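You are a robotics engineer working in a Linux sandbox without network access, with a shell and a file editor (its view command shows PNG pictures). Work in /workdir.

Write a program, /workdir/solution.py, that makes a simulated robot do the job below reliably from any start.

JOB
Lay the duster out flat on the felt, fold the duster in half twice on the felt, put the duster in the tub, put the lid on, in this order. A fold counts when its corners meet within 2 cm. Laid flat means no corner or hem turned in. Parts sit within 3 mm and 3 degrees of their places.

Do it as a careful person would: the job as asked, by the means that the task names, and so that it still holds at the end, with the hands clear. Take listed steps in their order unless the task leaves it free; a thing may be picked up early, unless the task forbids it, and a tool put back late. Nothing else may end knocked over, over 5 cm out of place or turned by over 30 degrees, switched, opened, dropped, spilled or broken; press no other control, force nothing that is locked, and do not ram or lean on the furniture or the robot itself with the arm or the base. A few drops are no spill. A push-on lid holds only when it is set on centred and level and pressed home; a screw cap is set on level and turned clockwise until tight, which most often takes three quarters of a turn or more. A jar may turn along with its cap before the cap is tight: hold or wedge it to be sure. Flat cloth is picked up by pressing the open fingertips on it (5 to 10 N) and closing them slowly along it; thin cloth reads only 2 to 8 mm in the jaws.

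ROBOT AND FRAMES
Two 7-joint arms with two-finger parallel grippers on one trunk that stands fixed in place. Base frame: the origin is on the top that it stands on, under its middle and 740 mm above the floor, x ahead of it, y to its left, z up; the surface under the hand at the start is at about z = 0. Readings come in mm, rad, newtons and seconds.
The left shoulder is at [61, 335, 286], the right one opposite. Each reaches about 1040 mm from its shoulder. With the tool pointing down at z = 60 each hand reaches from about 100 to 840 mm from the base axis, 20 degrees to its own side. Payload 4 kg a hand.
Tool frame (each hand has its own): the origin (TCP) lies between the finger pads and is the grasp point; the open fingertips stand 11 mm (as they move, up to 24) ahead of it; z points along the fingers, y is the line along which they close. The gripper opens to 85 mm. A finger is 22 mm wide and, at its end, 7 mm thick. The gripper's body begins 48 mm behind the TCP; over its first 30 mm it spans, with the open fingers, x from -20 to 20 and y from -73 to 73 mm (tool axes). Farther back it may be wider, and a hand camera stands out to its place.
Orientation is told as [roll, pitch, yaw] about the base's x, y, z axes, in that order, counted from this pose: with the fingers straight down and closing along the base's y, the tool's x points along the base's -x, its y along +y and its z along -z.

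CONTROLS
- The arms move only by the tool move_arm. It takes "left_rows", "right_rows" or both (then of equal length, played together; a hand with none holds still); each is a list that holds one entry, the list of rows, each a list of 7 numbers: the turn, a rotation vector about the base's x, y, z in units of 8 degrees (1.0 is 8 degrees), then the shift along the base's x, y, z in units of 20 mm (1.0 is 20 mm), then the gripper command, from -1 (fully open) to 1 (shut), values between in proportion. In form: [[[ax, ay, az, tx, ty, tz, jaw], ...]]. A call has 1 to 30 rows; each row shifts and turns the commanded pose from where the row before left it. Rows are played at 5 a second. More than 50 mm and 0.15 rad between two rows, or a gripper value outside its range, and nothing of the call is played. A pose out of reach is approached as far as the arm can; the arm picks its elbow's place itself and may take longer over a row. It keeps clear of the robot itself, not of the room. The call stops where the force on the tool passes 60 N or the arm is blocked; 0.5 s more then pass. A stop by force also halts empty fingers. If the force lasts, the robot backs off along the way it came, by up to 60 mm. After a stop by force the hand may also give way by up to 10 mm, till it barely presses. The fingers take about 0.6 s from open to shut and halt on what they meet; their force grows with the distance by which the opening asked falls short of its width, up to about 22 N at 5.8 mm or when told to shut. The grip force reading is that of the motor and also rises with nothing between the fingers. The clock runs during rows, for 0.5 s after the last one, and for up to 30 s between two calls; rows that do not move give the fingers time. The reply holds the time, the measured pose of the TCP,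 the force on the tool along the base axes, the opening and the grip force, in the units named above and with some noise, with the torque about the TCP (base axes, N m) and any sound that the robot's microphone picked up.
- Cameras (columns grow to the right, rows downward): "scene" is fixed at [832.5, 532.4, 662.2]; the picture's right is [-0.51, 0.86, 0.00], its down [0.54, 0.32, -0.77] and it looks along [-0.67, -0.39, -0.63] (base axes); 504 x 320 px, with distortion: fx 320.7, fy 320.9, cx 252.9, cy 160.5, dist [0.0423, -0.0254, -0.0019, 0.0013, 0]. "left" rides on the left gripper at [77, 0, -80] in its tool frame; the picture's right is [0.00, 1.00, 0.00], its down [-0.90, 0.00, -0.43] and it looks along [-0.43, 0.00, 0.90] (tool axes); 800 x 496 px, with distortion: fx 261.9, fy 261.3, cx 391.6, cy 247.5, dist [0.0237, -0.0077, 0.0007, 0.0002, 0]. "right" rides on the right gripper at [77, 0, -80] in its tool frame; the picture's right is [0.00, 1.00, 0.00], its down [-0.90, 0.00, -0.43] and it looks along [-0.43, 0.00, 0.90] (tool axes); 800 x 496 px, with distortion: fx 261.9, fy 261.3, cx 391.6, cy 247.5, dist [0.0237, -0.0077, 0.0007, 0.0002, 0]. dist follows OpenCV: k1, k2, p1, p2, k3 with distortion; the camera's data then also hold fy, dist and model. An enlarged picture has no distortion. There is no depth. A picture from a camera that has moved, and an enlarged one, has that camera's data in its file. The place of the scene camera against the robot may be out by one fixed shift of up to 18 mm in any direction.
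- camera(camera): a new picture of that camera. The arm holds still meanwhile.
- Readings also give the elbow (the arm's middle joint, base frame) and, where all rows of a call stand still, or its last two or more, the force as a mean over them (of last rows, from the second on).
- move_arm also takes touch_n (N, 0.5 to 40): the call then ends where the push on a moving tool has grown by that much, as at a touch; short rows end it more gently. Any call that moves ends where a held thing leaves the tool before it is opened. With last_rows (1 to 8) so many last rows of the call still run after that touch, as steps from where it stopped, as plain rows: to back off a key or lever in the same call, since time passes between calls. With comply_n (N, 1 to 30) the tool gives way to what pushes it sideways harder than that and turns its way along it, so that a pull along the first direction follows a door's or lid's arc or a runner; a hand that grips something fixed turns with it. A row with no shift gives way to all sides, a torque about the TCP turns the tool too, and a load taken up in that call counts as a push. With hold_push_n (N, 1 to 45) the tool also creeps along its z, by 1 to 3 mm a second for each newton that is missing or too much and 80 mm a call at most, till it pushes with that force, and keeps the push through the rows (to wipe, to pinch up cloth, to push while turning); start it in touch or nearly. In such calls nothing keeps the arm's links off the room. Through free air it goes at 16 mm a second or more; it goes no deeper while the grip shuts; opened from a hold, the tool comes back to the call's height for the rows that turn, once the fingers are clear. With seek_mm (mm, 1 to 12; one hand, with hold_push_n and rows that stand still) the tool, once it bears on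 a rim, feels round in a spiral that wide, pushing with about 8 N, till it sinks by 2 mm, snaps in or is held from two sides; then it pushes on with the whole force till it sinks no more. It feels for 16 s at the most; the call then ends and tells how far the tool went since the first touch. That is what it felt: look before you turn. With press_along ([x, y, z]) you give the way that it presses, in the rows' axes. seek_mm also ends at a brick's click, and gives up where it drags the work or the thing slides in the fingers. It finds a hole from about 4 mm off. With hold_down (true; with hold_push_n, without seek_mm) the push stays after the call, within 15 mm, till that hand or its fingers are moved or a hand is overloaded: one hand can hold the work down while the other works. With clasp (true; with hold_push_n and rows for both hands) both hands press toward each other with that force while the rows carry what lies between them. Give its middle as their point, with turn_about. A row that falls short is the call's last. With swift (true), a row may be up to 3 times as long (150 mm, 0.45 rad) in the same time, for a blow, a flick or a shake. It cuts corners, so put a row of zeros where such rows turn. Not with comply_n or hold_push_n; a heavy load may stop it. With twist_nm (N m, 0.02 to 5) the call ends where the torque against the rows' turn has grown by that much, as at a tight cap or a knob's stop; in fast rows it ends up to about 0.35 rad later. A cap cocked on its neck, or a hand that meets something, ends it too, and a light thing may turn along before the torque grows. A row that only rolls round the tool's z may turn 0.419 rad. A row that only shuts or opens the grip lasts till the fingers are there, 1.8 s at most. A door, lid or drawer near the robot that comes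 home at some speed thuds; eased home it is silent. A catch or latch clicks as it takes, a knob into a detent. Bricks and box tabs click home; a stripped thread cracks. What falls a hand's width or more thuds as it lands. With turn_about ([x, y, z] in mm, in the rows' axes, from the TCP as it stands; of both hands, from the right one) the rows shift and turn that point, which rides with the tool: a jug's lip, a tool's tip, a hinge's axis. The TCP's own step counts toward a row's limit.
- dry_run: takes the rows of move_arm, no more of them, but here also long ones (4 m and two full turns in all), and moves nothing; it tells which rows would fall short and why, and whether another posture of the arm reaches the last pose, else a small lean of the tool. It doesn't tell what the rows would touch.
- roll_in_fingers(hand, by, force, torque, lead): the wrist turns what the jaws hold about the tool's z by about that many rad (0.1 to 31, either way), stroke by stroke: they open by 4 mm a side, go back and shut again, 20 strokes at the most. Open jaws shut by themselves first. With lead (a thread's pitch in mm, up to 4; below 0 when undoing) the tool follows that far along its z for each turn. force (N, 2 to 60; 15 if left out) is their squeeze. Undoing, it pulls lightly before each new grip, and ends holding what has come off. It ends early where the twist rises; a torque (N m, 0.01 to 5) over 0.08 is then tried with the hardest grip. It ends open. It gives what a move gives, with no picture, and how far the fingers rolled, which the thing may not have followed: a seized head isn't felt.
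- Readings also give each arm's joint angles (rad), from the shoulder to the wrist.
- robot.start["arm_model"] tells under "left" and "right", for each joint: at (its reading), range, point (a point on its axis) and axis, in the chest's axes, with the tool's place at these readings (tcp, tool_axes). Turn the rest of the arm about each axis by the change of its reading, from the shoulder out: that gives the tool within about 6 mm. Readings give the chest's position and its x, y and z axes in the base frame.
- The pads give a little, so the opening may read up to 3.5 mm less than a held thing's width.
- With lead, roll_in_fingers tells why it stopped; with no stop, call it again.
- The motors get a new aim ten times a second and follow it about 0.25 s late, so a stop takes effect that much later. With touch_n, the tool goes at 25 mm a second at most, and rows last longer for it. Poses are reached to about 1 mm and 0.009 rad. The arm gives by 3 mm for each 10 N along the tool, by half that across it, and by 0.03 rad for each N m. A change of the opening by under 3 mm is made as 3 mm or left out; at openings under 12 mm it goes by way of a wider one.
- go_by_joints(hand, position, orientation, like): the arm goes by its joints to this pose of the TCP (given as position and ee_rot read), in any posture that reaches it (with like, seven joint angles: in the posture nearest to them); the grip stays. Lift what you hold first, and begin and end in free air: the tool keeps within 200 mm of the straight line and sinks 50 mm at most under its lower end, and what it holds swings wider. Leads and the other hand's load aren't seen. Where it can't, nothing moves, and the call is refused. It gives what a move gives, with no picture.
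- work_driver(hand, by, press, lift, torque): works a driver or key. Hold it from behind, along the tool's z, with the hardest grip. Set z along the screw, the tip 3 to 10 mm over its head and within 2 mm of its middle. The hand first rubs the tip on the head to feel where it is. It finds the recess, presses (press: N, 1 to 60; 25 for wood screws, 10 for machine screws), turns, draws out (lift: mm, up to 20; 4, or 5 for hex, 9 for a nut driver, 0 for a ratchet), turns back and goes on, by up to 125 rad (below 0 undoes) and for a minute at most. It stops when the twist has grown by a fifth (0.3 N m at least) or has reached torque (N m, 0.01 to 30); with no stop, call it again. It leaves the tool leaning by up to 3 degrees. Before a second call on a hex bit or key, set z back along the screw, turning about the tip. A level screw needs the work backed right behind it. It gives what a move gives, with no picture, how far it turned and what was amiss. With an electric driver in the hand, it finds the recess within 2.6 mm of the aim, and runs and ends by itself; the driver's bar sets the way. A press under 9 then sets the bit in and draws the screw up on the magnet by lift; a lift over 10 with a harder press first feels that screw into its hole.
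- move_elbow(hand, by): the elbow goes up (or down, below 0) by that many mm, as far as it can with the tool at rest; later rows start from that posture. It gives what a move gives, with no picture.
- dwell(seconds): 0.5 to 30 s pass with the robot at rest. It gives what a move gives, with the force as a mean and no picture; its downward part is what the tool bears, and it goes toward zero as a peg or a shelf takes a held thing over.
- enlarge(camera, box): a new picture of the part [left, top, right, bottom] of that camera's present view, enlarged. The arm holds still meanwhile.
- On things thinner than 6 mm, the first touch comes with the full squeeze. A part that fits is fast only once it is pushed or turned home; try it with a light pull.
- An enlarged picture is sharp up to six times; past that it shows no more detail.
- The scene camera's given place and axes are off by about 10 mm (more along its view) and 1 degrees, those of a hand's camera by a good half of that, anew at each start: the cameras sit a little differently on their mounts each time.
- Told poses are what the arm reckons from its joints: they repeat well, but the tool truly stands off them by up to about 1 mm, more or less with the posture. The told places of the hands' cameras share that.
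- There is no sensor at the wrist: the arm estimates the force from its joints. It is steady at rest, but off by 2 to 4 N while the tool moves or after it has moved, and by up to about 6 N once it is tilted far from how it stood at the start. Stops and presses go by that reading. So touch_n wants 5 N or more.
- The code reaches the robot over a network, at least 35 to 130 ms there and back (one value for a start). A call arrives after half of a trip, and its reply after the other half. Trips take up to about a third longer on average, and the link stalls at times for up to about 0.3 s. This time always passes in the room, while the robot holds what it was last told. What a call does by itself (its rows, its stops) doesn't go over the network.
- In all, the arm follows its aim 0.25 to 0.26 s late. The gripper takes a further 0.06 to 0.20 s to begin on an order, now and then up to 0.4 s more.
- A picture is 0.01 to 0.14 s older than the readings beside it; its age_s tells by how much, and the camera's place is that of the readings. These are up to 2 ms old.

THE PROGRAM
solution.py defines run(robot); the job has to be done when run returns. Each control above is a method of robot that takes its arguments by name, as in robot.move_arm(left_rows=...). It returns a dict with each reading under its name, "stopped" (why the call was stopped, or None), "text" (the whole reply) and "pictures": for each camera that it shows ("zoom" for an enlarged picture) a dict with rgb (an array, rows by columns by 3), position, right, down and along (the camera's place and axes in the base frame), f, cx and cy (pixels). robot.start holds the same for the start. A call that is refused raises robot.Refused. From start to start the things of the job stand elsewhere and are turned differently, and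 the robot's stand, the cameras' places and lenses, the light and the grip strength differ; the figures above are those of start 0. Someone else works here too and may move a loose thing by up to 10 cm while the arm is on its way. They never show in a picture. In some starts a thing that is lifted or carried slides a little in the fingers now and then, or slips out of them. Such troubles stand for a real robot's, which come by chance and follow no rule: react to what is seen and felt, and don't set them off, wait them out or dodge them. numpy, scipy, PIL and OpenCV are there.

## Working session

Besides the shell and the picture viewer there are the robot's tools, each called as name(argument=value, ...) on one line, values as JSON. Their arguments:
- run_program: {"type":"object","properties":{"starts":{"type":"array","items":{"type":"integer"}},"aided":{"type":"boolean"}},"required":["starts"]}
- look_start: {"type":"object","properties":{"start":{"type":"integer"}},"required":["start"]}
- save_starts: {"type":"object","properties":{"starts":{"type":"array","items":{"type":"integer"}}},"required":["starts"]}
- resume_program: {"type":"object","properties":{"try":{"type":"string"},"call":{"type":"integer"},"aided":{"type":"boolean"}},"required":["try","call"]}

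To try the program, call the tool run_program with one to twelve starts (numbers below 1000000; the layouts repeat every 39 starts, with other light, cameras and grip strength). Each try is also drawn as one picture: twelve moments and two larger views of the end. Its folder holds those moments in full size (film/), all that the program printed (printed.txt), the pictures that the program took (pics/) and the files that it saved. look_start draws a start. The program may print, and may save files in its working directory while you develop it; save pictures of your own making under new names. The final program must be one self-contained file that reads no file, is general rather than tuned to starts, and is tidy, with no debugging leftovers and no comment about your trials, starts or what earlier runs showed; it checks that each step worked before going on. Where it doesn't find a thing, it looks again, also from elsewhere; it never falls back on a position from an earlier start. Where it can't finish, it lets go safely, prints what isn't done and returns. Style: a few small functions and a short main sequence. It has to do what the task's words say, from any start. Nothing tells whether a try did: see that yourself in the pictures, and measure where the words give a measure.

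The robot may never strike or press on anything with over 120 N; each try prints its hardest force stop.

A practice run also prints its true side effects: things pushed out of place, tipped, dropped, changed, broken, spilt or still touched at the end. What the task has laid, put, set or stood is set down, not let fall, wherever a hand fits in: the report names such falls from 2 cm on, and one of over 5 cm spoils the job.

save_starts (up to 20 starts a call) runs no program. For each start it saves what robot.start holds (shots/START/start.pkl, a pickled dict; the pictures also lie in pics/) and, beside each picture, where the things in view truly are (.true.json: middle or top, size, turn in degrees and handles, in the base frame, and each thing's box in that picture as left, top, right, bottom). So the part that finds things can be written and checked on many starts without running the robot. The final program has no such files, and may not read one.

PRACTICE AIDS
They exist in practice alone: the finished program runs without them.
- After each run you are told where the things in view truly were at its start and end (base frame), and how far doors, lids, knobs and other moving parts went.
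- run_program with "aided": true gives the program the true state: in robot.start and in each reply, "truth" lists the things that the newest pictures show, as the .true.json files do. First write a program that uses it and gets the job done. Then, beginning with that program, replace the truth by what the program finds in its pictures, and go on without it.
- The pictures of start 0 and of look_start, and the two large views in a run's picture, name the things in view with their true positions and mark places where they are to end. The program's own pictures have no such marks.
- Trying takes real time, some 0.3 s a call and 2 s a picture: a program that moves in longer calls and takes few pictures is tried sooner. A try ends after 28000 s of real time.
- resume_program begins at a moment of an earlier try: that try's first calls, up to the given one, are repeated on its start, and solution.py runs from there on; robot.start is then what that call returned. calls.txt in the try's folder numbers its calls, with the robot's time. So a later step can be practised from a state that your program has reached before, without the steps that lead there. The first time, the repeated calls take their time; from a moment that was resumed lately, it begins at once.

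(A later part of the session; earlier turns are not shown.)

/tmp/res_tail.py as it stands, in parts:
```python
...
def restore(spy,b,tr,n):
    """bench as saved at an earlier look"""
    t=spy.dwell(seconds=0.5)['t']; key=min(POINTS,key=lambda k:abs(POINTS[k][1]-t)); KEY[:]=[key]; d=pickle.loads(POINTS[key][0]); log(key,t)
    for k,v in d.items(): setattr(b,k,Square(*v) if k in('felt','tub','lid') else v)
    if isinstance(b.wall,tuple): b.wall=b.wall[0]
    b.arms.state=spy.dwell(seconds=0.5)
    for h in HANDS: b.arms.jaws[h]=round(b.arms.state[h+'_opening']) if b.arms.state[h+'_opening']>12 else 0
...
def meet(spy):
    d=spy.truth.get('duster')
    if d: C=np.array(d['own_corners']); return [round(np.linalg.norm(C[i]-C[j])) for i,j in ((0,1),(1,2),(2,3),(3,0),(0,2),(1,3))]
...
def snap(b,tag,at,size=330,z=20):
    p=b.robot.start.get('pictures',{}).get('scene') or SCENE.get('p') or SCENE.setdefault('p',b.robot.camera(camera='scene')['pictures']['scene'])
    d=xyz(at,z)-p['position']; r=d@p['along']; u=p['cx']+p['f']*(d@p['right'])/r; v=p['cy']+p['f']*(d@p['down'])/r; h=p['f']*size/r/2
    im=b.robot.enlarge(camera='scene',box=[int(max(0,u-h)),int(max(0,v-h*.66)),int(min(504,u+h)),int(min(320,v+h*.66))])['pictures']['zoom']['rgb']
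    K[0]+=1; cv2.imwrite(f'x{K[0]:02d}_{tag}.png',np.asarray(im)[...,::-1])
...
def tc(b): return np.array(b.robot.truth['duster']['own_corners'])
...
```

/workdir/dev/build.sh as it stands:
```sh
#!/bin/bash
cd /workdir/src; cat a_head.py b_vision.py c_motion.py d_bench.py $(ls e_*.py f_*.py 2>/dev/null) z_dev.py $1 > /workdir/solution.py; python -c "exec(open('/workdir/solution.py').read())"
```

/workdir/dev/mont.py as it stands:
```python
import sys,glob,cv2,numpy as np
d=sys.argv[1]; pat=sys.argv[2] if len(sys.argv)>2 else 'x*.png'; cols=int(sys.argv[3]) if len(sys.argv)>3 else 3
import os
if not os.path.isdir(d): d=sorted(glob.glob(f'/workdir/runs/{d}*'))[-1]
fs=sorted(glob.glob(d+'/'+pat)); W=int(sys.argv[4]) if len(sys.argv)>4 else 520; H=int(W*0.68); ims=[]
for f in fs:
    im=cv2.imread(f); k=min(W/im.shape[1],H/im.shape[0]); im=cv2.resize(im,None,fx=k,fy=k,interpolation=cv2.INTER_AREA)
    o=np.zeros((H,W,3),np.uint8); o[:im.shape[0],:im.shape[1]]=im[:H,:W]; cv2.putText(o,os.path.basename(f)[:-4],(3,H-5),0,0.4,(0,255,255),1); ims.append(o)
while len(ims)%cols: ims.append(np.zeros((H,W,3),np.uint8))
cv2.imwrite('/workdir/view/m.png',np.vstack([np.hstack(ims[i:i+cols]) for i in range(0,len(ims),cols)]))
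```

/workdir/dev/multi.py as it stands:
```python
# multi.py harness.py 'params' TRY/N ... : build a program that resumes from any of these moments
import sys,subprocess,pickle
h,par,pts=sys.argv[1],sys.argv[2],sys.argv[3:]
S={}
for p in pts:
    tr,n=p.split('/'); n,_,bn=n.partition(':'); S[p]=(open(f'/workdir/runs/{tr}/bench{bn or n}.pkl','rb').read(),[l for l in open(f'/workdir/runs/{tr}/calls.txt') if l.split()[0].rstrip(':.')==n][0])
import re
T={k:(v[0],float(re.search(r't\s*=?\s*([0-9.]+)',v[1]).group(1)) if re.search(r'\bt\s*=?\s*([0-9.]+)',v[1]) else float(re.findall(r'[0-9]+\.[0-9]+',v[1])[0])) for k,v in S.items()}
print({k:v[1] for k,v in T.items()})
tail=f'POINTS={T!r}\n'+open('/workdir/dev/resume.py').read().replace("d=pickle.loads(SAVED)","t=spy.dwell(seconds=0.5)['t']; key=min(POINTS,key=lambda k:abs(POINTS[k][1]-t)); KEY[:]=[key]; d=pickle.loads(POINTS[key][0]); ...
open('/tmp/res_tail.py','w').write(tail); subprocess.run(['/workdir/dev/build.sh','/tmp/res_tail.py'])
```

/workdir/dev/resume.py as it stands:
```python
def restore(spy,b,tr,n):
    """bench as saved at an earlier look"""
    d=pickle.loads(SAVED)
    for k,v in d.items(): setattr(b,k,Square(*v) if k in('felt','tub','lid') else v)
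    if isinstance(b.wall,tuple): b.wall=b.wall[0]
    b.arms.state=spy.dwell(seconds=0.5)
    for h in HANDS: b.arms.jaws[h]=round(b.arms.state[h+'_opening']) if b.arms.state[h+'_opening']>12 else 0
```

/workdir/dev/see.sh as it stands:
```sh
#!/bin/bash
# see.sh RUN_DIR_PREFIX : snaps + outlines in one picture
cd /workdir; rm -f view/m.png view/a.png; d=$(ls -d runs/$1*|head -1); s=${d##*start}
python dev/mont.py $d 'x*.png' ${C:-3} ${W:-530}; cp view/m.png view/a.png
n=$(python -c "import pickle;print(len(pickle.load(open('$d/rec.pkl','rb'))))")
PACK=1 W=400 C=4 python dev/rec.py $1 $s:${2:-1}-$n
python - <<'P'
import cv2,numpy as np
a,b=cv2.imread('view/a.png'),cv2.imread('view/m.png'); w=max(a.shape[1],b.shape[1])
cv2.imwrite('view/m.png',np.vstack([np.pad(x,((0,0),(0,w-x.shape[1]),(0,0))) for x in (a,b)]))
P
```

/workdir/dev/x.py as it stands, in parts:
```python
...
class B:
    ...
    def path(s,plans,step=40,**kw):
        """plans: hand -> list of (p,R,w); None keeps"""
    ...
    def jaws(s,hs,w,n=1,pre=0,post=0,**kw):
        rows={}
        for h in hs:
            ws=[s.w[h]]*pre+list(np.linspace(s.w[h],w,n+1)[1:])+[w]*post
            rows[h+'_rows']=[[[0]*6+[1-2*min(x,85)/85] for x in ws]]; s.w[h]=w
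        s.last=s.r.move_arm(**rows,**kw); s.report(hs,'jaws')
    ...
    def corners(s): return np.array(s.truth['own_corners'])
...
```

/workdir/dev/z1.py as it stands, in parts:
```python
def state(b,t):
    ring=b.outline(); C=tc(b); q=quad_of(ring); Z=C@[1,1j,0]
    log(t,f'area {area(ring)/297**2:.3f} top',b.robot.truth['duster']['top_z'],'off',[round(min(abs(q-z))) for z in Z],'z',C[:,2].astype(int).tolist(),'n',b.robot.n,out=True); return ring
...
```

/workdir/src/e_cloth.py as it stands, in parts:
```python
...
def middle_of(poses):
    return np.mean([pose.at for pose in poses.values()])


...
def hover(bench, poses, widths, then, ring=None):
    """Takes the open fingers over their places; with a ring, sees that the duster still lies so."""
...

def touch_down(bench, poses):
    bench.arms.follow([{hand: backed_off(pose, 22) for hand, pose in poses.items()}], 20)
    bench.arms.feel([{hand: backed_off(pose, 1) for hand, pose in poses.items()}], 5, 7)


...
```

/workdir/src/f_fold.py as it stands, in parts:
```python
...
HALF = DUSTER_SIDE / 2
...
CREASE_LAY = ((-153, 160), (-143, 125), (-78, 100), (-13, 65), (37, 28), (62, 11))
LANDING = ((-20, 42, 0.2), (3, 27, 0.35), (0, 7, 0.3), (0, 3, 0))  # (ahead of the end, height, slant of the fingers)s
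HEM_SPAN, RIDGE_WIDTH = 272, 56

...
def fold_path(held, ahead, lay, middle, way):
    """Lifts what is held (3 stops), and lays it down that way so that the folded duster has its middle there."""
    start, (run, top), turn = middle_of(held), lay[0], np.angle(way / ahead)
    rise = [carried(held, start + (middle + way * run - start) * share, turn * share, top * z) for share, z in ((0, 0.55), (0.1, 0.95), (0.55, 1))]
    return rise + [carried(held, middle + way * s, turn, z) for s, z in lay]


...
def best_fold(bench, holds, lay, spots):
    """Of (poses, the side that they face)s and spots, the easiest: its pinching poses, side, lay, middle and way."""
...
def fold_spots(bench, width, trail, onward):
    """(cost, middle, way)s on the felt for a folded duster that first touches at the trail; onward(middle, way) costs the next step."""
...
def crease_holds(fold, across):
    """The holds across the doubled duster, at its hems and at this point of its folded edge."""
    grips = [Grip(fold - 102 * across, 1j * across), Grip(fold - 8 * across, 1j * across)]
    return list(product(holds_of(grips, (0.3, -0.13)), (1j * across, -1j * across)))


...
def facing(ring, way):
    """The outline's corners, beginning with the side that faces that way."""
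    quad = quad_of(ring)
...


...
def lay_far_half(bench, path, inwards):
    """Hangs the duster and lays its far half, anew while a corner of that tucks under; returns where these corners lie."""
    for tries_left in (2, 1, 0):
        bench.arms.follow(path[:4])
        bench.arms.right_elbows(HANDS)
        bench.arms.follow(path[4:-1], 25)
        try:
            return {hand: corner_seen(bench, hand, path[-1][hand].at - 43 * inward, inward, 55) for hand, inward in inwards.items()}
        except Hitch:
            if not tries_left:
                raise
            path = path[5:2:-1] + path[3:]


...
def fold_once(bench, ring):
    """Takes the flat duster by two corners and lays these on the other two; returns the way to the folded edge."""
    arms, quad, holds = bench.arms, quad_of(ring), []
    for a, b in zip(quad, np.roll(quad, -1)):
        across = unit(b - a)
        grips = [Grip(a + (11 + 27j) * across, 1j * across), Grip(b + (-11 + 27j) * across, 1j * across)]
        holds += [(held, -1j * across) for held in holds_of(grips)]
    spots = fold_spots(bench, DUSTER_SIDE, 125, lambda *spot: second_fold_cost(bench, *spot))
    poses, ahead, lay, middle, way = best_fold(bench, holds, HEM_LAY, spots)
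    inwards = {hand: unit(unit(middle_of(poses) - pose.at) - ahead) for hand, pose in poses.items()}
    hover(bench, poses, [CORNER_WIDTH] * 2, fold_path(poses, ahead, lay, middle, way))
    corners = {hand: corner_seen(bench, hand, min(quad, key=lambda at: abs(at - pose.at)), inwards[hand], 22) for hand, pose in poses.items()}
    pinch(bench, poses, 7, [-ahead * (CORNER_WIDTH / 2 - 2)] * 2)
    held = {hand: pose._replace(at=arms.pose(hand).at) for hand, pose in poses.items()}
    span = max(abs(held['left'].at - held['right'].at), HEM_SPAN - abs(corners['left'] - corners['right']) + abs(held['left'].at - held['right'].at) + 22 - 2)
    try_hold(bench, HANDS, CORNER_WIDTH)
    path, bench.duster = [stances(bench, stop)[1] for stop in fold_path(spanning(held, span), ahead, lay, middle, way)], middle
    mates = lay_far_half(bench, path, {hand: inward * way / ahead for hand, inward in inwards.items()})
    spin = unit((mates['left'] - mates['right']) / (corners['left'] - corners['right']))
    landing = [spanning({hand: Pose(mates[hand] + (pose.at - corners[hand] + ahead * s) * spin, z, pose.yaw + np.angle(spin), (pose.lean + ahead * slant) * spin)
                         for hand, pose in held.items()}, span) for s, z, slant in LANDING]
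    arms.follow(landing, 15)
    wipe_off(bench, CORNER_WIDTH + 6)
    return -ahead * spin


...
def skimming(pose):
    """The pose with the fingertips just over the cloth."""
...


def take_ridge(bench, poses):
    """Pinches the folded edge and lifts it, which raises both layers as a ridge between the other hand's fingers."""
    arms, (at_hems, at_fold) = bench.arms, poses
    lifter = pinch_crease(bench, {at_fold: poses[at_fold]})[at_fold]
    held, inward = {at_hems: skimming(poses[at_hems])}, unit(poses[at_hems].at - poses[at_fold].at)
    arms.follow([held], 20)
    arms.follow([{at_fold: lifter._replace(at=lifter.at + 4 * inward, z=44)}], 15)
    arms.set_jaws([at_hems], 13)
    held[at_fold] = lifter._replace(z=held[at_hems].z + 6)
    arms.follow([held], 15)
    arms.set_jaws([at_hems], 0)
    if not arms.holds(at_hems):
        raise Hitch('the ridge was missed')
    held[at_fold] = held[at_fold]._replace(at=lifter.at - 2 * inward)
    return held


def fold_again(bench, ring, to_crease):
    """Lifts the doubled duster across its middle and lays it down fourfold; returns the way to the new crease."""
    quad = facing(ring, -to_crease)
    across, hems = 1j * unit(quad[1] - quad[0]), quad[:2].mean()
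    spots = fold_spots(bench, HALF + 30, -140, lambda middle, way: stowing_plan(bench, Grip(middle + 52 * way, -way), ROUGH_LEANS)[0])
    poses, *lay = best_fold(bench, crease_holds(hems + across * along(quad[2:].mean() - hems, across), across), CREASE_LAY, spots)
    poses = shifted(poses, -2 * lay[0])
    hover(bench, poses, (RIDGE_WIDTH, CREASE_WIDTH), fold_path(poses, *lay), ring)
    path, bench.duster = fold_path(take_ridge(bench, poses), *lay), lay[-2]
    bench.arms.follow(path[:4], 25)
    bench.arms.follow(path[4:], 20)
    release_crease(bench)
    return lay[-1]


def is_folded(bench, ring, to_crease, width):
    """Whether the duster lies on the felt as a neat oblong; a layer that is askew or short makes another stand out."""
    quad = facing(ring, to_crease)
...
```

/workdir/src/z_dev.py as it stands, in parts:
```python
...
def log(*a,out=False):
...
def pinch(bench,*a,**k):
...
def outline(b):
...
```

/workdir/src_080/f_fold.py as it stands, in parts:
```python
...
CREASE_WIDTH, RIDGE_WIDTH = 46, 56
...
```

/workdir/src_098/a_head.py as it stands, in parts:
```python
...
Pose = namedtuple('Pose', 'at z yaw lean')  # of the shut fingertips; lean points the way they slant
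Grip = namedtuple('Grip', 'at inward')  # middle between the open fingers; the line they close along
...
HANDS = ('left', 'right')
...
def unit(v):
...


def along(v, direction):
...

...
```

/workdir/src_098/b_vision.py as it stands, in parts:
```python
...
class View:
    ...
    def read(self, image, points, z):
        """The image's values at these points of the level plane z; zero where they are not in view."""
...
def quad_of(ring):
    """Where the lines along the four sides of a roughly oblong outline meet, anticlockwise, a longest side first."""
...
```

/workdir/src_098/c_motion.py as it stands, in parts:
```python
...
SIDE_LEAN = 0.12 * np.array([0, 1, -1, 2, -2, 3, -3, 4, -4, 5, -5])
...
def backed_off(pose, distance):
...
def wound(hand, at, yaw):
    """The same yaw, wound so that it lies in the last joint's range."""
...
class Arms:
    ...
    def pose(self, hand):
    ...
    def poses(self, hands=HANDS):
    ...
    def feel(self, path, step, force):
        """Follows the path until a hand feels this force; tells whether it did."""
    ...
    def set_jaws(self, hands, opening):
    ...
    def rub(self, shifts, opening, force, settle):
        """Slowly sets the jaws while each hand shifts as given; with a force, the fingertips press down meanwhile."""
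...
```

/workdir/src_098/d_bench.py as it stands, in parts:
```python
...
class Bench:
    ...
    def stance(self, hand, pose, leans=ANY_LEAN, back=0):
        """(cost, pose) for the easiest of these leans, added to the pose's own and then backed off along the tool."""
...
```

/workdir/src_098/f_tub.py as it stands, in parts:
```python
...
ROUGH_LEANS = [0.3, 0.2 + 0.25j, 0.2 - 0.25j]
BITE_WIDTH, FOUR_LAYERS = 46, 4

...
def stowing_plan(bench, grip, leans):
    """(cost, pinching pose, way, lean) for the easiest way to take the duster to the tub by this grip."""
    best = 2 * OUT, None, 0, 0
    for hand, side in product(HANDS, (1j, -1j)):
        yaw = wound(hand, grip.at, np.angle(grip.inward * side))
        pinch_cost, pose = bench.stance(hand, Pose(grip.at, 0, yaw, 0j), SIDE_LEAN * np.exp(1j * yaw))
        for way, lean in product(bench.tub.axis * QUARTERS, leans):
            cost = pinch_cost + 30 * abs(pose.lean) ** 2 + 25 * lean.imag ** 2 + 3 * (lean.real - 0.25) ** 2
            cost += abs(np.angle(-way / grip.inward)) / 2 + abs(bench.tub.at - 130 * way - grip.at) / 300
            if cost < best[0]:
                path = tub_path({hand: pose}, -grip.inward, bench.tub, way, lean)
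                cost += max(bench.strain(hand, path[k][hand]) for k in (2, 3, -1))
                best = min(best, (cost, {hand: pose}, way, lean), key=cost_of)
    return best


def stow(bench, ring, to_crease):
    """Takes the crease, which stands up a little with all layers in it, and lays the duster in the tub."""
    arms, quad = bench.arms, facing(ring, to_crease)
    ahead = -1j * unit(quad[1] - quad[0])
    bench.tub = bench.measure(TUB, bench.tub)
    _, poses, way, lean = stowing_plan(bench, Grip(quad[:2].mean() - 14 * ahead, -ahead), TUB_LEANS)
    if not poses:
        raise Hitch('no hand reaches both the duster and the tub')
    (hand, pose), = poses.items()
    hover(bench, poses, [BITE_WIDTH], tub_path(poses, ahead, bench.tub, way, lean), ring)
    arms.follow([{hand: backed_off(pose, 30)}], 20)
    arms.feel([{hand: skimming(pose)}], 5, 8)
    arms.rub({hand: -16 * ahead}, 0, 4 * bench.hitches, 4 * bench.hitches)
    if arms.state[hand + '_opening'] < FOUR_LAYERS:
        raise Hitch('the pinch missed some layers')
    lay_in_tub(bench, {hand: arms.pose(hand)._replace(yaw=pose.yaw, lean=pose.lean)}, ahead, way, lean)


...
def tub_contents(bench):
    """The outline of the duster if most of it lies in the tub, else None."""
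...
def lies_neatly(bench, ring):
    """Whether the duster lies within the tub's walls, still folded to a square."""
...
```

View /workdir/view/m.png

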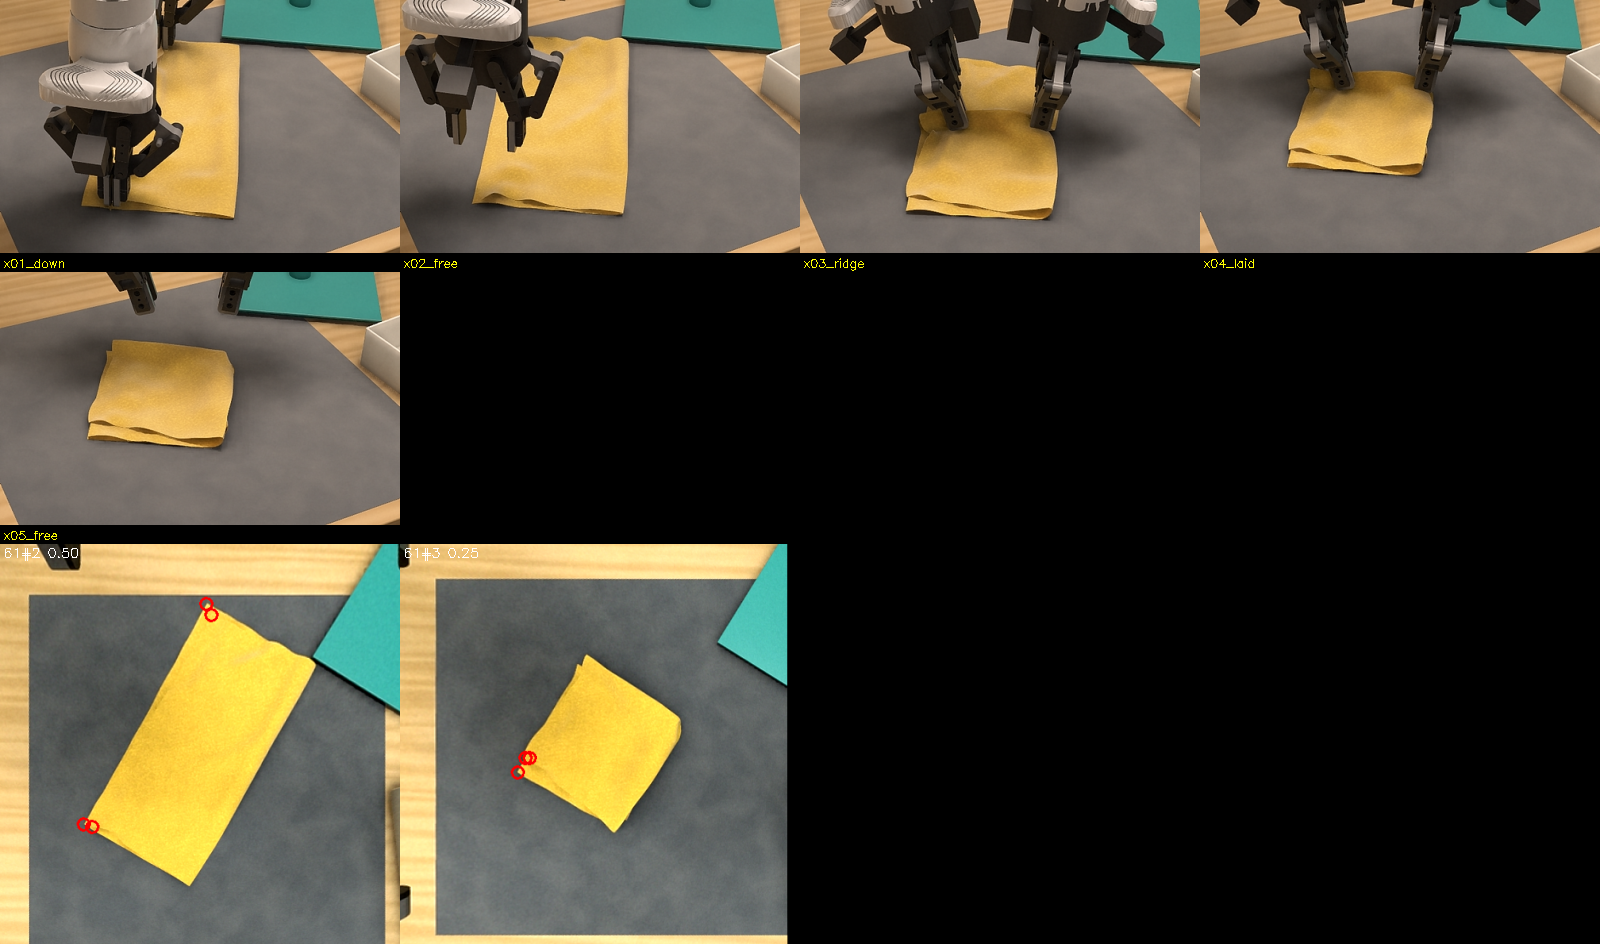

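```bash
cd /workdir; cp -r src src_108; python - <<'P'
import re
p='src/f_fold.py'; s=open(p).read()
s=s.replace("LANDING = ((-20, 42, 0.2), (3, 27, 0.35), (0, 7, 0.3), (0, 3, 0))","LANDING = ((-14, 42, 0.2), (9, 27, 0.35), (6, 7, 0.3), (6, 3, 0))")
s=s.replace("HEM_SPAN, RIDGE_WIDTH = 272, 56","HEM_SPAN, RIDGE_WIDTH, NIP_WIDTH = 292, 56, 28\nLIN, LZ, LMOVE, HIN = 4, 58, 12, 102")
s=s.replace("Grip(fold - 102 * across, 1j * across), Grip(fold - 8 * across, 1j * across)","Grip(fold - HIN * across, 1j * across), Grip(fold - LIN * across, 1j * across)")
s=s.replace("inward, 55) for hand","inward, 70) for hand")
s=s.replace("""    span = max(abs(held['left'].at - held['right'].at), HEM_SPAN - abs(corners['left'] - corners['right']) + abs(held['left'].at - held['right'].at) + 22 - 2)
""","""    span = abs(held['left'].at - held['right'].at) + max(0, HEM_SPAN - abs(corners['left'] - corners['right']))
""")
s=s.replace("lifter.at + 4 * inward, z=44","lifter.at + LMOVE * inward, z=LZ")
s=s.replace("(RIDGE_WIDTH, CREASE_WIDTH)","(RIDGE_WIDTH, NIP_WIDTH)")
open(p,'w').write(s)
p='src/f_tub.py'; s=open(p).read()
s=s.replace("bench.stance(hand, Pose(grip.at, 0, yaw, 0j), SIDE_LEAN","bench.stance(hand, Pose(grip.at, 0, yaw, SLEAN * grip.inward), SIDE_LEAN")
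s=s.replace("30 * abs(pose.lean) ** 2","30 * abs(pose.lean - SLEAN * grip.inward) ** 2")
s=s.replace("BITE_WIDTH, FOUR_LAYERS = 46, 4","BITE_WIDTH, FOUR_LAYERS = 46, 3\nSLEAN, SIN = 0.14, 15")
s=s.replace("quad[:2].mean() - 14 * ahead","quad[:2].mean() - SIN * ahead")
s=s.replace("""    arms.follow([{hand: backed_off(pose, 30)}], 20)
    arms.feel([{hand: skimming(pose)}], 5, 8)
    arms.rub({hand: -16 * ahead}, 0, 4 * bench.hitches, 4 * bench.hitches)
""","""    touch_down(bench, poses)
    arms.rub({hand: -(BITE_WIDTH / 2 - 4) * ahead}, 0, 6, 6)
""")
open(p,'w').write(s)
P
cat > dev/g3.py <<'P'
def stage(b,tag,at,z=20,size=330):
    snap(b,tag,at+22-28j,size,z); Q=tc(b); log(tag,[tuple(int(x) for x in q) for q in Q],meet(b.robot),[b.arms.state[h+'_opening'] for h in HANDS],out=True)
_wo2=wipe_off
def wipe_off(b,w):
    _wo2(b,w); stage(b,'free',b.duster,size=400)
_rc2=release_crease
def release_crease(b):
    _rc2(b); stage(b,'free',b.duster)
_tr2=take_ridge
def take_ridge(b,p):
    r=_tr2(b,p); stage(b,'ridge',b.duster); return r
_lt2=lay_in_tub
def lay_in_tub(b,held,*a):
    stage(b,'bite',b.duster,size=260); A=b.arms; f=A.follow; n=[0]
    def follow(*aa,**k):
        f(*aa,**k); n[0]+=1
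        if n[0]<3: stage(b,'carry',A.pose(list(held)[0]).at,70,330)
    A.follow=follow
    try: _lt2(b,held,*a)
    finally: del A.follow
    stage(b,'in',b.tub.at,20,300)
def longway(ring,b):
    """the way to the spine or crease, from the true corners"""
    q=quad_of(ring); C=(tc(b)@[1,1j,0]).mean(); ways=[-1j*unit(y-x) for x,y in zip(q,np.roll(q,-1))]
    return max(ways,key=lambda w:along(ring.mean()-C,w))
FROM,TO=0,3
CREASE=None
def test(spy,b):
    restore(spy,b,0,0); ring=b.outline()
    if FROM==0: way=fold_once(b,ring); ring=b.outline()
    else: way=longway(ring,b) if FROM==1 else CREASE
    if FROM<=1:
        is_folded(b,ring,way,297)
        if TO==1: return
        way=fold_again(b,ring,way); ring=b.outline()
    is_folded(b,ring,way,148.5)
    if TO==2: return
    stow(b,ring,way); ring=tub_contents(b); lies_neatly(b,ring)
P
python dev/multi.py g3.py '' 098_start61/129
```

```text
{'098_start61/129': 244.4}
```

resume_program(try="098_start61", call=129, aided=true)

```text
start 61: the program ran to its end; ended at 319 s after 35 calls; force stops 0; side effects: none; picture: runs/109_start61/film.png
truly, at the start (base frame, mm): duster middle [190.0, 95.0, 16.0], its own corners [[292.0, 111.0, 1.0], [260.0, 24.0, 6.0], [116.0, 127.0, 1.0], [179.0, 187.0, 1.0]], 27% lying open; felt top [474.0, 276.0, 0.0], turned 45.0 degrees; duster tub top [773.0, 429.0, 4.0], turned 51.0 degrees; tub middle [773.0, 429.0, 25.0], turned 51.0 degrees; tub lid middle [538.0, 570.0, 17.0], turned -167.0 degrees
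truly, at the end (base frame, mm): duster middle [452.0, 297.0, 2.0], its own corners [[344.0, 421.0, 2.0], [429.0, 137.0, 1.0], [433.0, 138.0, 4.0], [352.0, 419.0, 5.0]], 50% lying open; felt top [474.0, 276.0, 0.0], turned 45.0 degrees; duster tub top [773.0, 429.0, 4.0], turned 51.0 degrees; tub middle [773.0, 429.0, 25.0], turned 51.0 degrees; tub lid middle [538.0, 570.0, 17.0], turned -167.0 degrees
[71] free [(333, 418, 2), (416, 135, 1), (417, 138, 5), (343, 419, 4)] [295, 5, 291, 10, 292, 293] [44.4, 44.4]
[75]   folded? 297 1 n25 len 152 wid 304 way 10 [295, 5, 291, 10, 292, 293] [(-156, -54), (-154, -53), (136, -89), (136, -79)]
[114] free [(344, 421, 2), (429, 137, 1), (433, 138, 4), (352, 419, 5)] [296, 5, 292, 9, 297, 292] [34.0, 56.4]
[114] EXC Hitch('the pinch took nothing') [('test', 1761), ('fold_again', 1299), ('take_ridge', 1737), ('take_ridge', 1694), ('take_ridge', 1277), ('pinch_crease', 1261), ('pinch', 1600), ('pinch', 814)]
[114] end t 318.8 calls 35 [(0.95), (0.49)]
```

```bash
cd /workdir; cut -c1-220 runs/109_*/log.txt | grep -v -E 'touch|elbow';  W=400 C=4 bash dev/see.sh 109 2
```

```text
[1] 1 LONG dwell 245.6
[1] 098_start61/129 245.6
[5] #1 n5 t248 area 0.953 open 0.96 [(92, 3), (95, -1), (85, 4), (95, 2)]
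[13]   fold_spots 61 best 0.4 8s
[13]   best_fold l(305,249,0 y-215 l7) r(532,92,0 y-215 l0) -> l(407,401,3 y-255 l7) r(478,134,3 y-255 l0) 0s
[22]   corner left True n 8 vs plan (1+1j) true-seen [((-2+2j), 7)]
[23]   corner right False n 9 vs plan (2+6j) true-seen [((-6-2j), 1)]
[31]   pinched n 12 [('l', 2.0, (2.1), 7.3), ('r', 1.6, (1.1), 8.4)]
[33]   tried [('l', 2.0), ('r', 1.6)]
[49]   corner left True n 16 vs plan (8+6j) true-seen [((-2+0j), 2)]
[51]   corner right False n 17 vs plan (-6-56j) true-seen [((-10+9j), 8)]
[58]   wipe [('l', 2.0, '(398,423,3 y-261 l7)'), ('r', 1.6, '(446,151,3 y-261 l1)')]
[71] free [(333, 418, 2), (416, 135, 1), (417, 138, 5), (343, 419, 4)] [295, 5, 291, 10, 292, 293] [44.4, 44.4]
[75] #2 n25 t291 area 0.494 open 0.51 [(90, 6), (93, 1), (89, 3), (88, 2)]
[75]   folded? 297 1 n25 len 152 wid 304 way 10 [295, 5, 291, 10, 292, 293] [(-156, -54), (-154, -53), (136, -89), (136, -79)]
[76]   fold_spots 152 best 0.4 2s
[77]   best_fold r(426,290,0 y14 l17) l(507,311,0 y-166 l7) -> r(418,325,11 y15 l17) l(498,347,11 y-165 l7) 0s
[96]   wipe [('l', 0.0, '(508,309,2 y-165 l7)')]
[114] free [(344, 421, 2), (429, 137, 1), (433, 138, 4), (352, 419, 5)] [296, 5, 292, 9, 297, 292] [34.0, 56.4]
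[114] hitch: the pinch took nothing ['take_ridge', 'pinch_crease', 'pinch', 'pinch'] 35
[114] EXC Hitch('the pinch took nothing') [('test', 1761), ('fold_again', 1299), ('take_ridge', 1737), ('take_ridge', 1694), ('take_ridge', 1277), ('pinch_crease', 1261), ('pinch', 1600), ('pinch', 814)]
[114] end t 318.8 calls 35 [(0.95), (0.49)]
```

View /workdir/view/m.png

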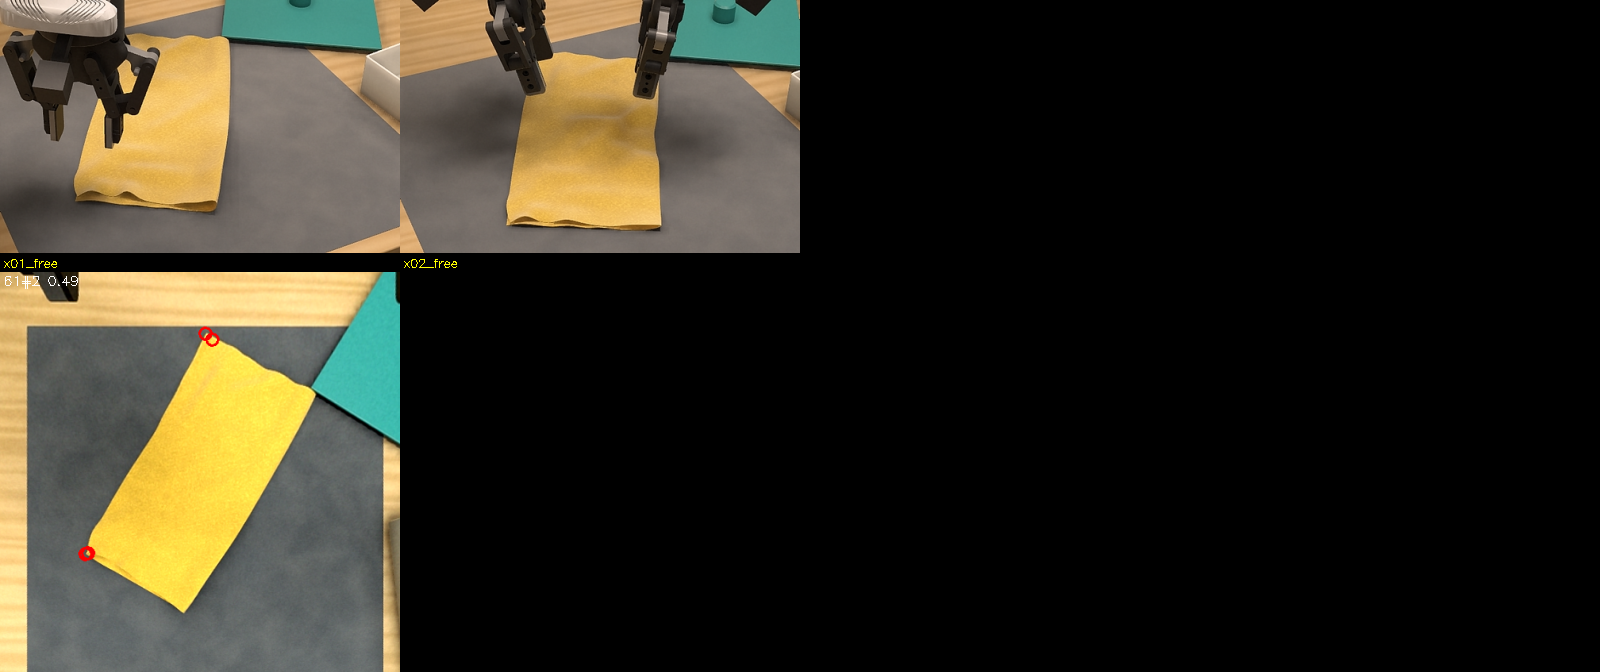

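```bash
cd /workdir; cat > dev/g4.py <<'P'
exec(open('/workdir/dev/g3.py').read()) if 0 else None
P
cat dev/g3.py > dev/g4.py; cat >> dev/g4.py <<'P'
VAR='b'; TW=38; TOUT=4; UP=16; RZ=10
def fold_again(bench, ring, to_crease):
    A=bench.arms
    quad = facing(ring, -to_crease)
    across, hems = 1j * unit(quad[1] - quad[0]), quad[:2].mean()
    spots = fold_spots(bench, HALF + 30, -140, lambda middle, way: stowing_plan(bench, Grip(middle + 52 * way, -way), ROUGH_LEANS)[0])
    fold=hems + across * along(quad[2:].mean() - hems, across)
    poses, *lay = best_fold(bench, crease_holds(fold, across), CREASE_LAY, spots)
    at_hems, at_fold = poses
    lifter,taker,edge,inward=(at_fold,at_hems,fold,-across) if VAR=='b' else (at_hems,at_fold,hems,across)
    tab=min((bench.stance(lifter,Pose(edge+(TW/2-TOUT)*inward,0,poses[lifter].yaw+t,0.14*inward),SIDE_LEAN[:1]) for t in (np.pi/2,-np.pi/2)),key=cost_of)[1]
    P={lifter:tab,taker:poses[taker]}
    hover(bench,P,(TW,RIDGE_WIDTH),fold_path(poses,*lay),ring)
    pinch(bench,{lifter:tab},7,[inward*(TW/2-2)])
    t=tab._replace(at=A.pose(lifter).at)
    held={taker:skimming(poses[taker])}
    A.follow([held],20)
    A.follow([{lifter:t._replace(at=t.at+LMOVE*inward,z=LZ)}],15)
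    stage(bench,'tent',bench.duster)
    A.set_jaws([taker],13)
    A.follow([{lifter:t._replace(z=25)}],15)
    A.set_jaws([taker],0)
    stage(bench,'took',bench.duster)
    A.set_jaws([lifter],22)
    held[taker]=held[taker]._replace(z=held[taker].z+UP)
    A.follow([{lifter:t._replace(z=65),**held}],20)
    A.jaws[lifter]=RIDGE_WIDTH
    A.follow([{lifter:backed_off(poses[lifter],65)}],40)
    stage(bench,'between',bench.duster)
    held[lifter]=backed_off(poses[lifter],RZ)
    A.follow([held],20)
    A.set_jaws([lifter],0)
    stage(bench,'ridge',bench.duster)
    path, bench.duster = fold_path(held, *lay), lay[-2]
    A.follow(path[:4], 25)
    stage(bench,'hang',middle_of(path[3]),100,400)
    A.follow(path[4:], 20)
    release_crease(bench)
    return lay[-1]
P
python dev/multi.py g4.py 'FROM,TO=1,3; LIN=14; HIN=116' 109_start61/154:25; sed -n '152,156p' runs/109_start61/calls.txt
```

```text
{'109_start61/154:25': 290.9}
152 287.1 s dry_run
153 290.8 s move_arm
154 290.9 s enlarge
155 293.2 s dry_run
156 300.9 s move_arm
```

resume_program(try="109_start61", call=154, aided=true)

```text
start 61: the program ran to its end; ended at 371 s after 45 calls; force stops 0; side effects: duster is still touched; picture: runs/110_start61/film.png
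truly, at the start (base frame, mm): duster middle [190.0, 95.0, 16.0], its own corners [[292.0, 111.0, 1.0], [260.0, 24.0, 6.0], [116.0, 127.0, 1.0], [179.0, 187.0, 1.0]], 27% lying open; felt top [474.0, 276.0, 0.0], turned 45.0 degrees; duster tub top [773.0, 429.0, 4.0], turned 51.0 degrees; tub middle [773.0, 429.0, 25.0], turned 51.0 degrees; tub lid middle [538.0, 570.0, 17.0], turned -167.0 degrees
truly, at the end (base frame, mm): duster middle [480.0, 282.0, 8.0], its own corners [[489.0, 231.0, 1.0], [513.0, 179.0, 4.0], [419.0, 204.0, 1.0], [438.0, 212.0, 1.0]], 27% lying open; felt top [474.0, 276.0, 0.0], turned 45.0 degrees; duster tub top [773.0, 429.0, 4.0], turned 51.0 degrees; tub middle [773.0, 429.0, 25.0], turned 51.0 degrees; tub lid middle [538.0, 570.0, 17.0], turned -167.0 degrees
[55]   folded? 297 1 n5 len 152 wid 304 way 14 [295, 5, 291, 10, 292, 293] [(-151, -67), (-148, -65), (142, -68), (144, -78)]
[83] tent [(339, 423, 2), (432, 142, 1), (431, 145, 6), (350, 419, 5)] [296, 6, 286, 12, 293, 289] [2.0, 56.4]
[100] took [(341, 416, 2), (432, 144, 6), (413, 164, 5), (351, 402, 2)] [287, 28, 246, 17, 262, 270] [2.0, 3.6]
[111] between [(341, 411, 2), (432, 145, 9), (409, 167, 4), (352, 391, 2)] [281, 32, 231, 23, 253, 259] [56.0, 2.0]
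[120] ridge [(369, 421, 2), (437, 146, 11), (410, 167, 3), (372, 399, 3)] [283, 35, 235, 22, 257, 261] [2.0, 2.0]
[131] hang [(511, 165, 1), (520, 92, 1), (444, 92, 45), (455, 141, 38)] [74, 88, 51, 71, 108, 89] [2.0, 2.0]
[150] free [(488, 233, 1), (513, 180, 4), (419, 203, 1), (434, 218, 1)] [59, 97, 21, 56, 75, 88] [18.0, 18.0]
[157]   folded? 148 0 n36 len 186 wid 183 way 105 [59, 97, 21, 56, 75, 88] [(-14, -105), (-3, -47), (53, -48), (71, -59)]
[177] EXC Hitch('the pinch missed some layers') [('test', 1764), ('stow', 1360)]
[177] end t 370.6 calls 45 [(0.49), (0.28)]
```

```bash
cd /workdir; cut -c1-220 runs/110_*/log.txt | grep -v -E 'touch|elbow';  W=400 C=4 bash dev/see.sh 110 2
```

```text
[52] 1 LONG dwell 292.1
[52] 109_start61/154:25 292.1
[55] #1 n5 t295 area 0.494 open 0.51 [(90, 6), (91, 1), (89, 3), (87, 2)]
[55]   folded? 297 1 n5 len 152 wid 304 way 14 [295, 5, 291, 10, 292, 293] [(-151, -67), (-148, -65), (142, -68), (144, -78)]
[58]   fold_spots 152 best 0.4 3s
[58]   best_fold r(412,286,0 y14 l17) l(497,308,0 y-166 l7) -> r(416,325,11 y15 l17) l(500,347,11 y-165 l7) 0s
[76]   pinched n 12 [('l', 2.0, (1.5), 6.6)]
[83] tent [(339, 423, 2), (432, 142, 1), (431, 145, 6), (350, 419, 5)] [296, 6, 286, 12, 293, 289] [2.0, 56.4]
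[100] took [(341, 416, 2), (432, 144, 6), (413, 164, 5), (351, 402, 2)] [287, 28, 246, 17, 262, 270] [2.0, 3.6]
[111] between [(341, 411, 2), (432, 145, 9), (409, 167, 4), (352, 391, 2)] [281, 32, 231, 23, 253, 259] [56.0, 2.0]
[120] ridge [(369, 421, 2), (437, 146, 11), (410, 167, 3), (372, 399, 3)] [283, 35, 235, 22, 257, 261] [2.0, 2.0]
[131] hang [(511, 165, 1), (520, 92, 1), (444, 92, 45), (455, 141, 38)] [74, 88, 51, 71, 108, 89] [2.0, 2.0]
[150] free [(488, 233, 1), (513, 180, 4), (419, 203, 1), (434, 218, 1)] [59, 97, 21, 56, 75, 88] [18.0, 18.0]
[157] #2 n36 t356 area 0.281 open 0.29 6
[157]   folded? 148 0 n36 len 186 wid 183 way 105 [59, 97, 21, 56, 75, 88] [(-14, -105), (-3, -47), (53, -48), (71, -59)]
[177] hitch: the pinch missed some layers ['<module>', 'run', 'test', 'stow'] 45
[177] EXC Hitch('the pinch missed some layers') [('test', 1764), ('stow', 1360)]
[177] end t 370.6 calls 45 [(0.49), (0.28)]
```

View /workdir/view/m.png

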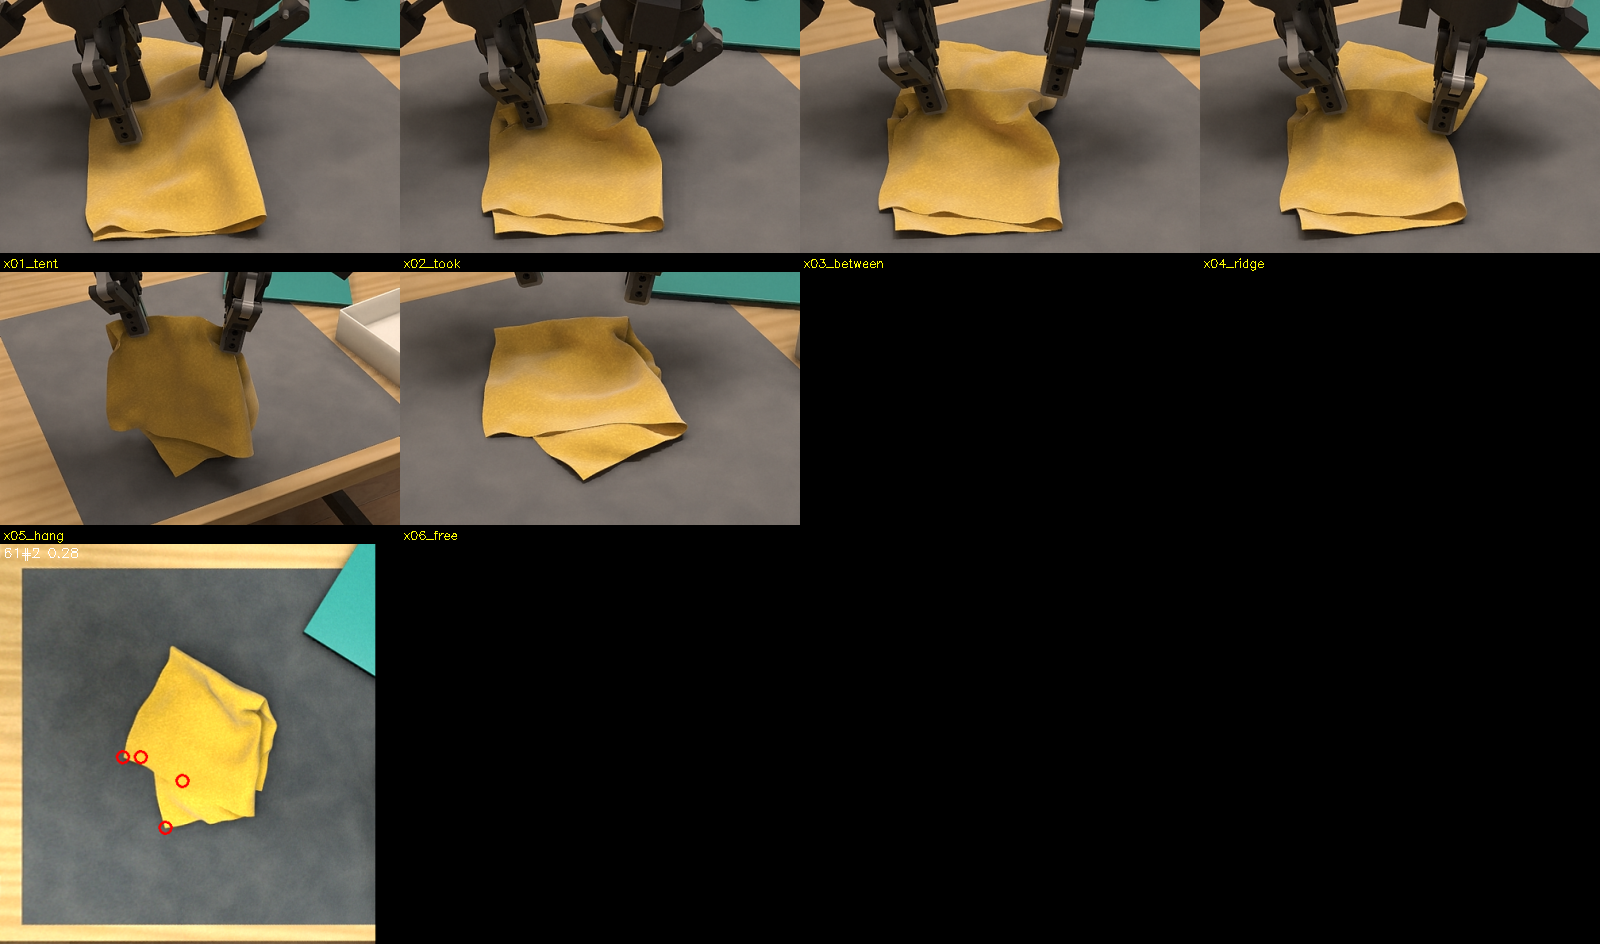

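```bash
cd /workdir; cat dev/g3.py > dev/g5.py; cat >> dev/g5.py <<'P'
TW=40; TOUT=-4; TL=0.1; TSH=12; SW=46; SSH=2; SL=0.3; TILT=0
def crease_holds(fold, across):
    found=[]
    for ahead in (1j*across,-1j*across):
        grips=[Grip(fold-(HALF_[0]-TW/2+TOUT)*across-TSH*ahead,across),Grip(fold-LIN*across-SSH*ahead,1j*across)]
        apart=across
        for hands, sides in product(permutations(HANDS), product((1j, -1j), repeat=2)):
            found.append(({hand: Pose(grip.at, 0, wound(hand, grip.at, np.angle(grip.inward * side)), splay * apart)
               for hand, grip, side, splay in zip(hands, grips, sides, (TL,-SL))},ahead))
    return found
HALF_=[148]
def fold_again(bench, ring, to_crease):
    A=bench.arms
    quad = facing(ring, -to_crease)
    across, hems = 1j * unit(quad[1] - quad[0]), quad[:2].mean()
    spots = fold_spots(bench, HALF + 30, -140, lambda middle, way: stowing_plan(bench, Grip(middle + 52 * way, -way), ROUGH_LEANS)[0])
    mid=ring[abs(along(ring-hems,1j*across))<14]; d=along(mid-hems,across); lo,hi=d[d<60].mean(),d[d>60].mean()
    HALF_[0]=hi-lo; log('width',lo,hi)
    poses, *lay = best_fold(bench, crease_holds(hems+across*hi, across), CREASE_LAY, spots)
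    at_hems, at_fold = poses
    hover(bench,poses,(TW,SW),fold_path(poses,*lay),ring)
    pinch(bench,poses,8,[across*(TW/2-2),0])
    held={h:p._replace(at=A.pose(h).at) for h,p in poses.items()}
    held[at_hems]=held[at_hems]._replace(z=TILT)
    stage(bench,'took',bench.duster)
    path, bench.duster = fold_path(held, *lay), lay[-2]
    A.follow(path[:4], 25)
    stage(bench,'hang',middle_of(path[3]),100,400)
    A.follow(path[4:], 20)
    stage(bench,'laid',bench.duster)
    release_crease(bench)
    return lay[-1]
P
python dev/multi.py g5.py 'FROM,TO=1,2; LIN=8' 109_start61/154:25
cat > dev/o.sh <<'P'
#!/bin/bash
cd /workdir; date; cut -c1-220 runs/$1_*/log.txt | grep -v -E 'touch|elbow|LONG|fold_spots|_start'; W=400 C=4 bash dev/see.sh $1 ${2:-2}
P
```

```text
{'109_start61/154:25': 290.9}
```

resume_program(try="109_start61", call=154, aided=true)

```text
start 61: the program ran to its end; ended at 341 s after 32 calls; force stops 0; side effects: none; picture: runs/111_start61/film.png
truly, at the start (base frame, mm): duster middle [190.0, 95.0, 16.0], its own corners [[292.0, 111.0, 1.0], [260.0, 24.0, 6.0], [116.0, 127.0, 1.0], [179.0, 187.0, 1.0]], 27% lying open; felt top [474.0, 276.0, 0.0], turned 45.0 degrees; duster tub top [773.0, 429.0, 4.0], turned 51.0 degrees; tub middle [773.0, 429.0, 25.0], turned 51.0 degrees; tub lid middle [538.0, 570.0, 17.0], turned -167.0 degrees
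truly, at the end (base frame, mm): duster middle [519.0, 243.0, 12.0], its own corners [[497.0, 183.0, 1.0], [545.0, 140.0, 1.0], [482.0, 156.0, 4.0], [491.0, 211.0, 2.0]], 27% lying open; felt top [474.0, 276.0, 0.0], turned 45.0 degrees; duster tub top [773.0, 429.0, 4.0], turned 51.0 degrees; tub middle [773.0, 429.0, 25.0], turned 51.0 degrees; tub lid middle [538.0, 570.0, 17.0], turned -167.0 degrees
[6]   folded? 297 1 n5 len 152 wid 303 way 14 [295, 5, 291, 10, 292, 293] [(-151, -67), (-148, -65), (143, -68), (144, -78)]
[33] took [(356, 422, 1), (432, 144, 1), (431, 146, 2), (365, 420, 4)] [288, 2, 282, 10, 286, 284] [3.6, 2.0]
[43] hang [(504, 136, 1), (564, 60, 1), (475, 23, 61), (476, 97, 35)] [97, 114, 78, 59, 131, 101] [2.0, 2.0]
[53] laid [(498, 182, 1), (543, 143, 1), (486, 159, 7), (492, 212, 2)] [60, 60, 54, 31, 27, 86] [2.0, 2.0]
[59] free [(497, 183, 1), (545, 140, 1), (482, 156, 4), (491, 211, 2)] [64, 65, 56, 29, 31, 89] [18.0, 18.0]
[71]   folded? 148 0 n32 len 184 wid 181 way 105 [64, 65, 56, 29, 31, 89] [(-1, -102), (33, -19), (35, -48), (56, -70)]
[71] end t 341.0 calls 32 [(0.49), (0.26)]
```

```bash
bash /workdir/dev/o.sh 111
```

```text
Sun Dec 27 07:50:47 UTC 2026
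[6] #1 n5 t295 area 0.494 open 0.51 [(90, 6), (92, 1), (91, 2), (88, 2)]
[6]   folded? 297 1 n5 len 152 wid 303 way 14 [295, 5, 291, 10, 292, 293] [(-151, -67), (-148, -65), (143, -68), (144, -78)]
[9] width 1.5187845864402563 147.90402286132863
[9]   best_fold r(406,272,0 y-76 l6) l(501,307,0 y-166 l17) -> r(448,281,11 y-75 l6) l(543,317,11 y-165 l17) 0s
[30]   pinched n 12 [('l', 3.6, (5.9), 11.2), ('r', 2.0, (2.5), 7.9)]
[33] took [(356, 422, 1), (432, 144, 1), (431, 146, 2), (365, 420, 4)] [288, 2, 282, 10, 286, 284] [3.6, 2.0]
[43] hang [(504, 136, 1), (564, 60, 1), (475, 23, 61), (476, 97, 35)] [97, 114, 78, 59, 131, 101] [2.0, 2.0]
[53] laid [(498, 182, 1), (543, 143, 1), (486, 159, 7), (492, 212, 2)] [60, 60, 54, 31, 27, 86] [2.0, 2.0]
[59] free [(497, 183, 1), (545, 140, 1), (482, 156, 4), (491, 211, 2)] [64, 65, 56, 29, 31, 89] [18.0, 18.0]
[60] hitch: no clear way for the left and right arm ['look_down', 'view_from', 'go', 'travel'] 21
[71] #2 n32 t341 area 0.255 open 0.27 [(103, 1), (103, 0), (118, 4), (87, 1), (110, 0)]
[71]   folded? 148 0 n32 len 184 wid 181 way 105 [64, 65, 56, 29, 31, 89] [(-1, -102), (33, -19), (35, -48), (56, -70)]
[71] end t 341.0 calls 32 [(0.49), (0.26)]
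```

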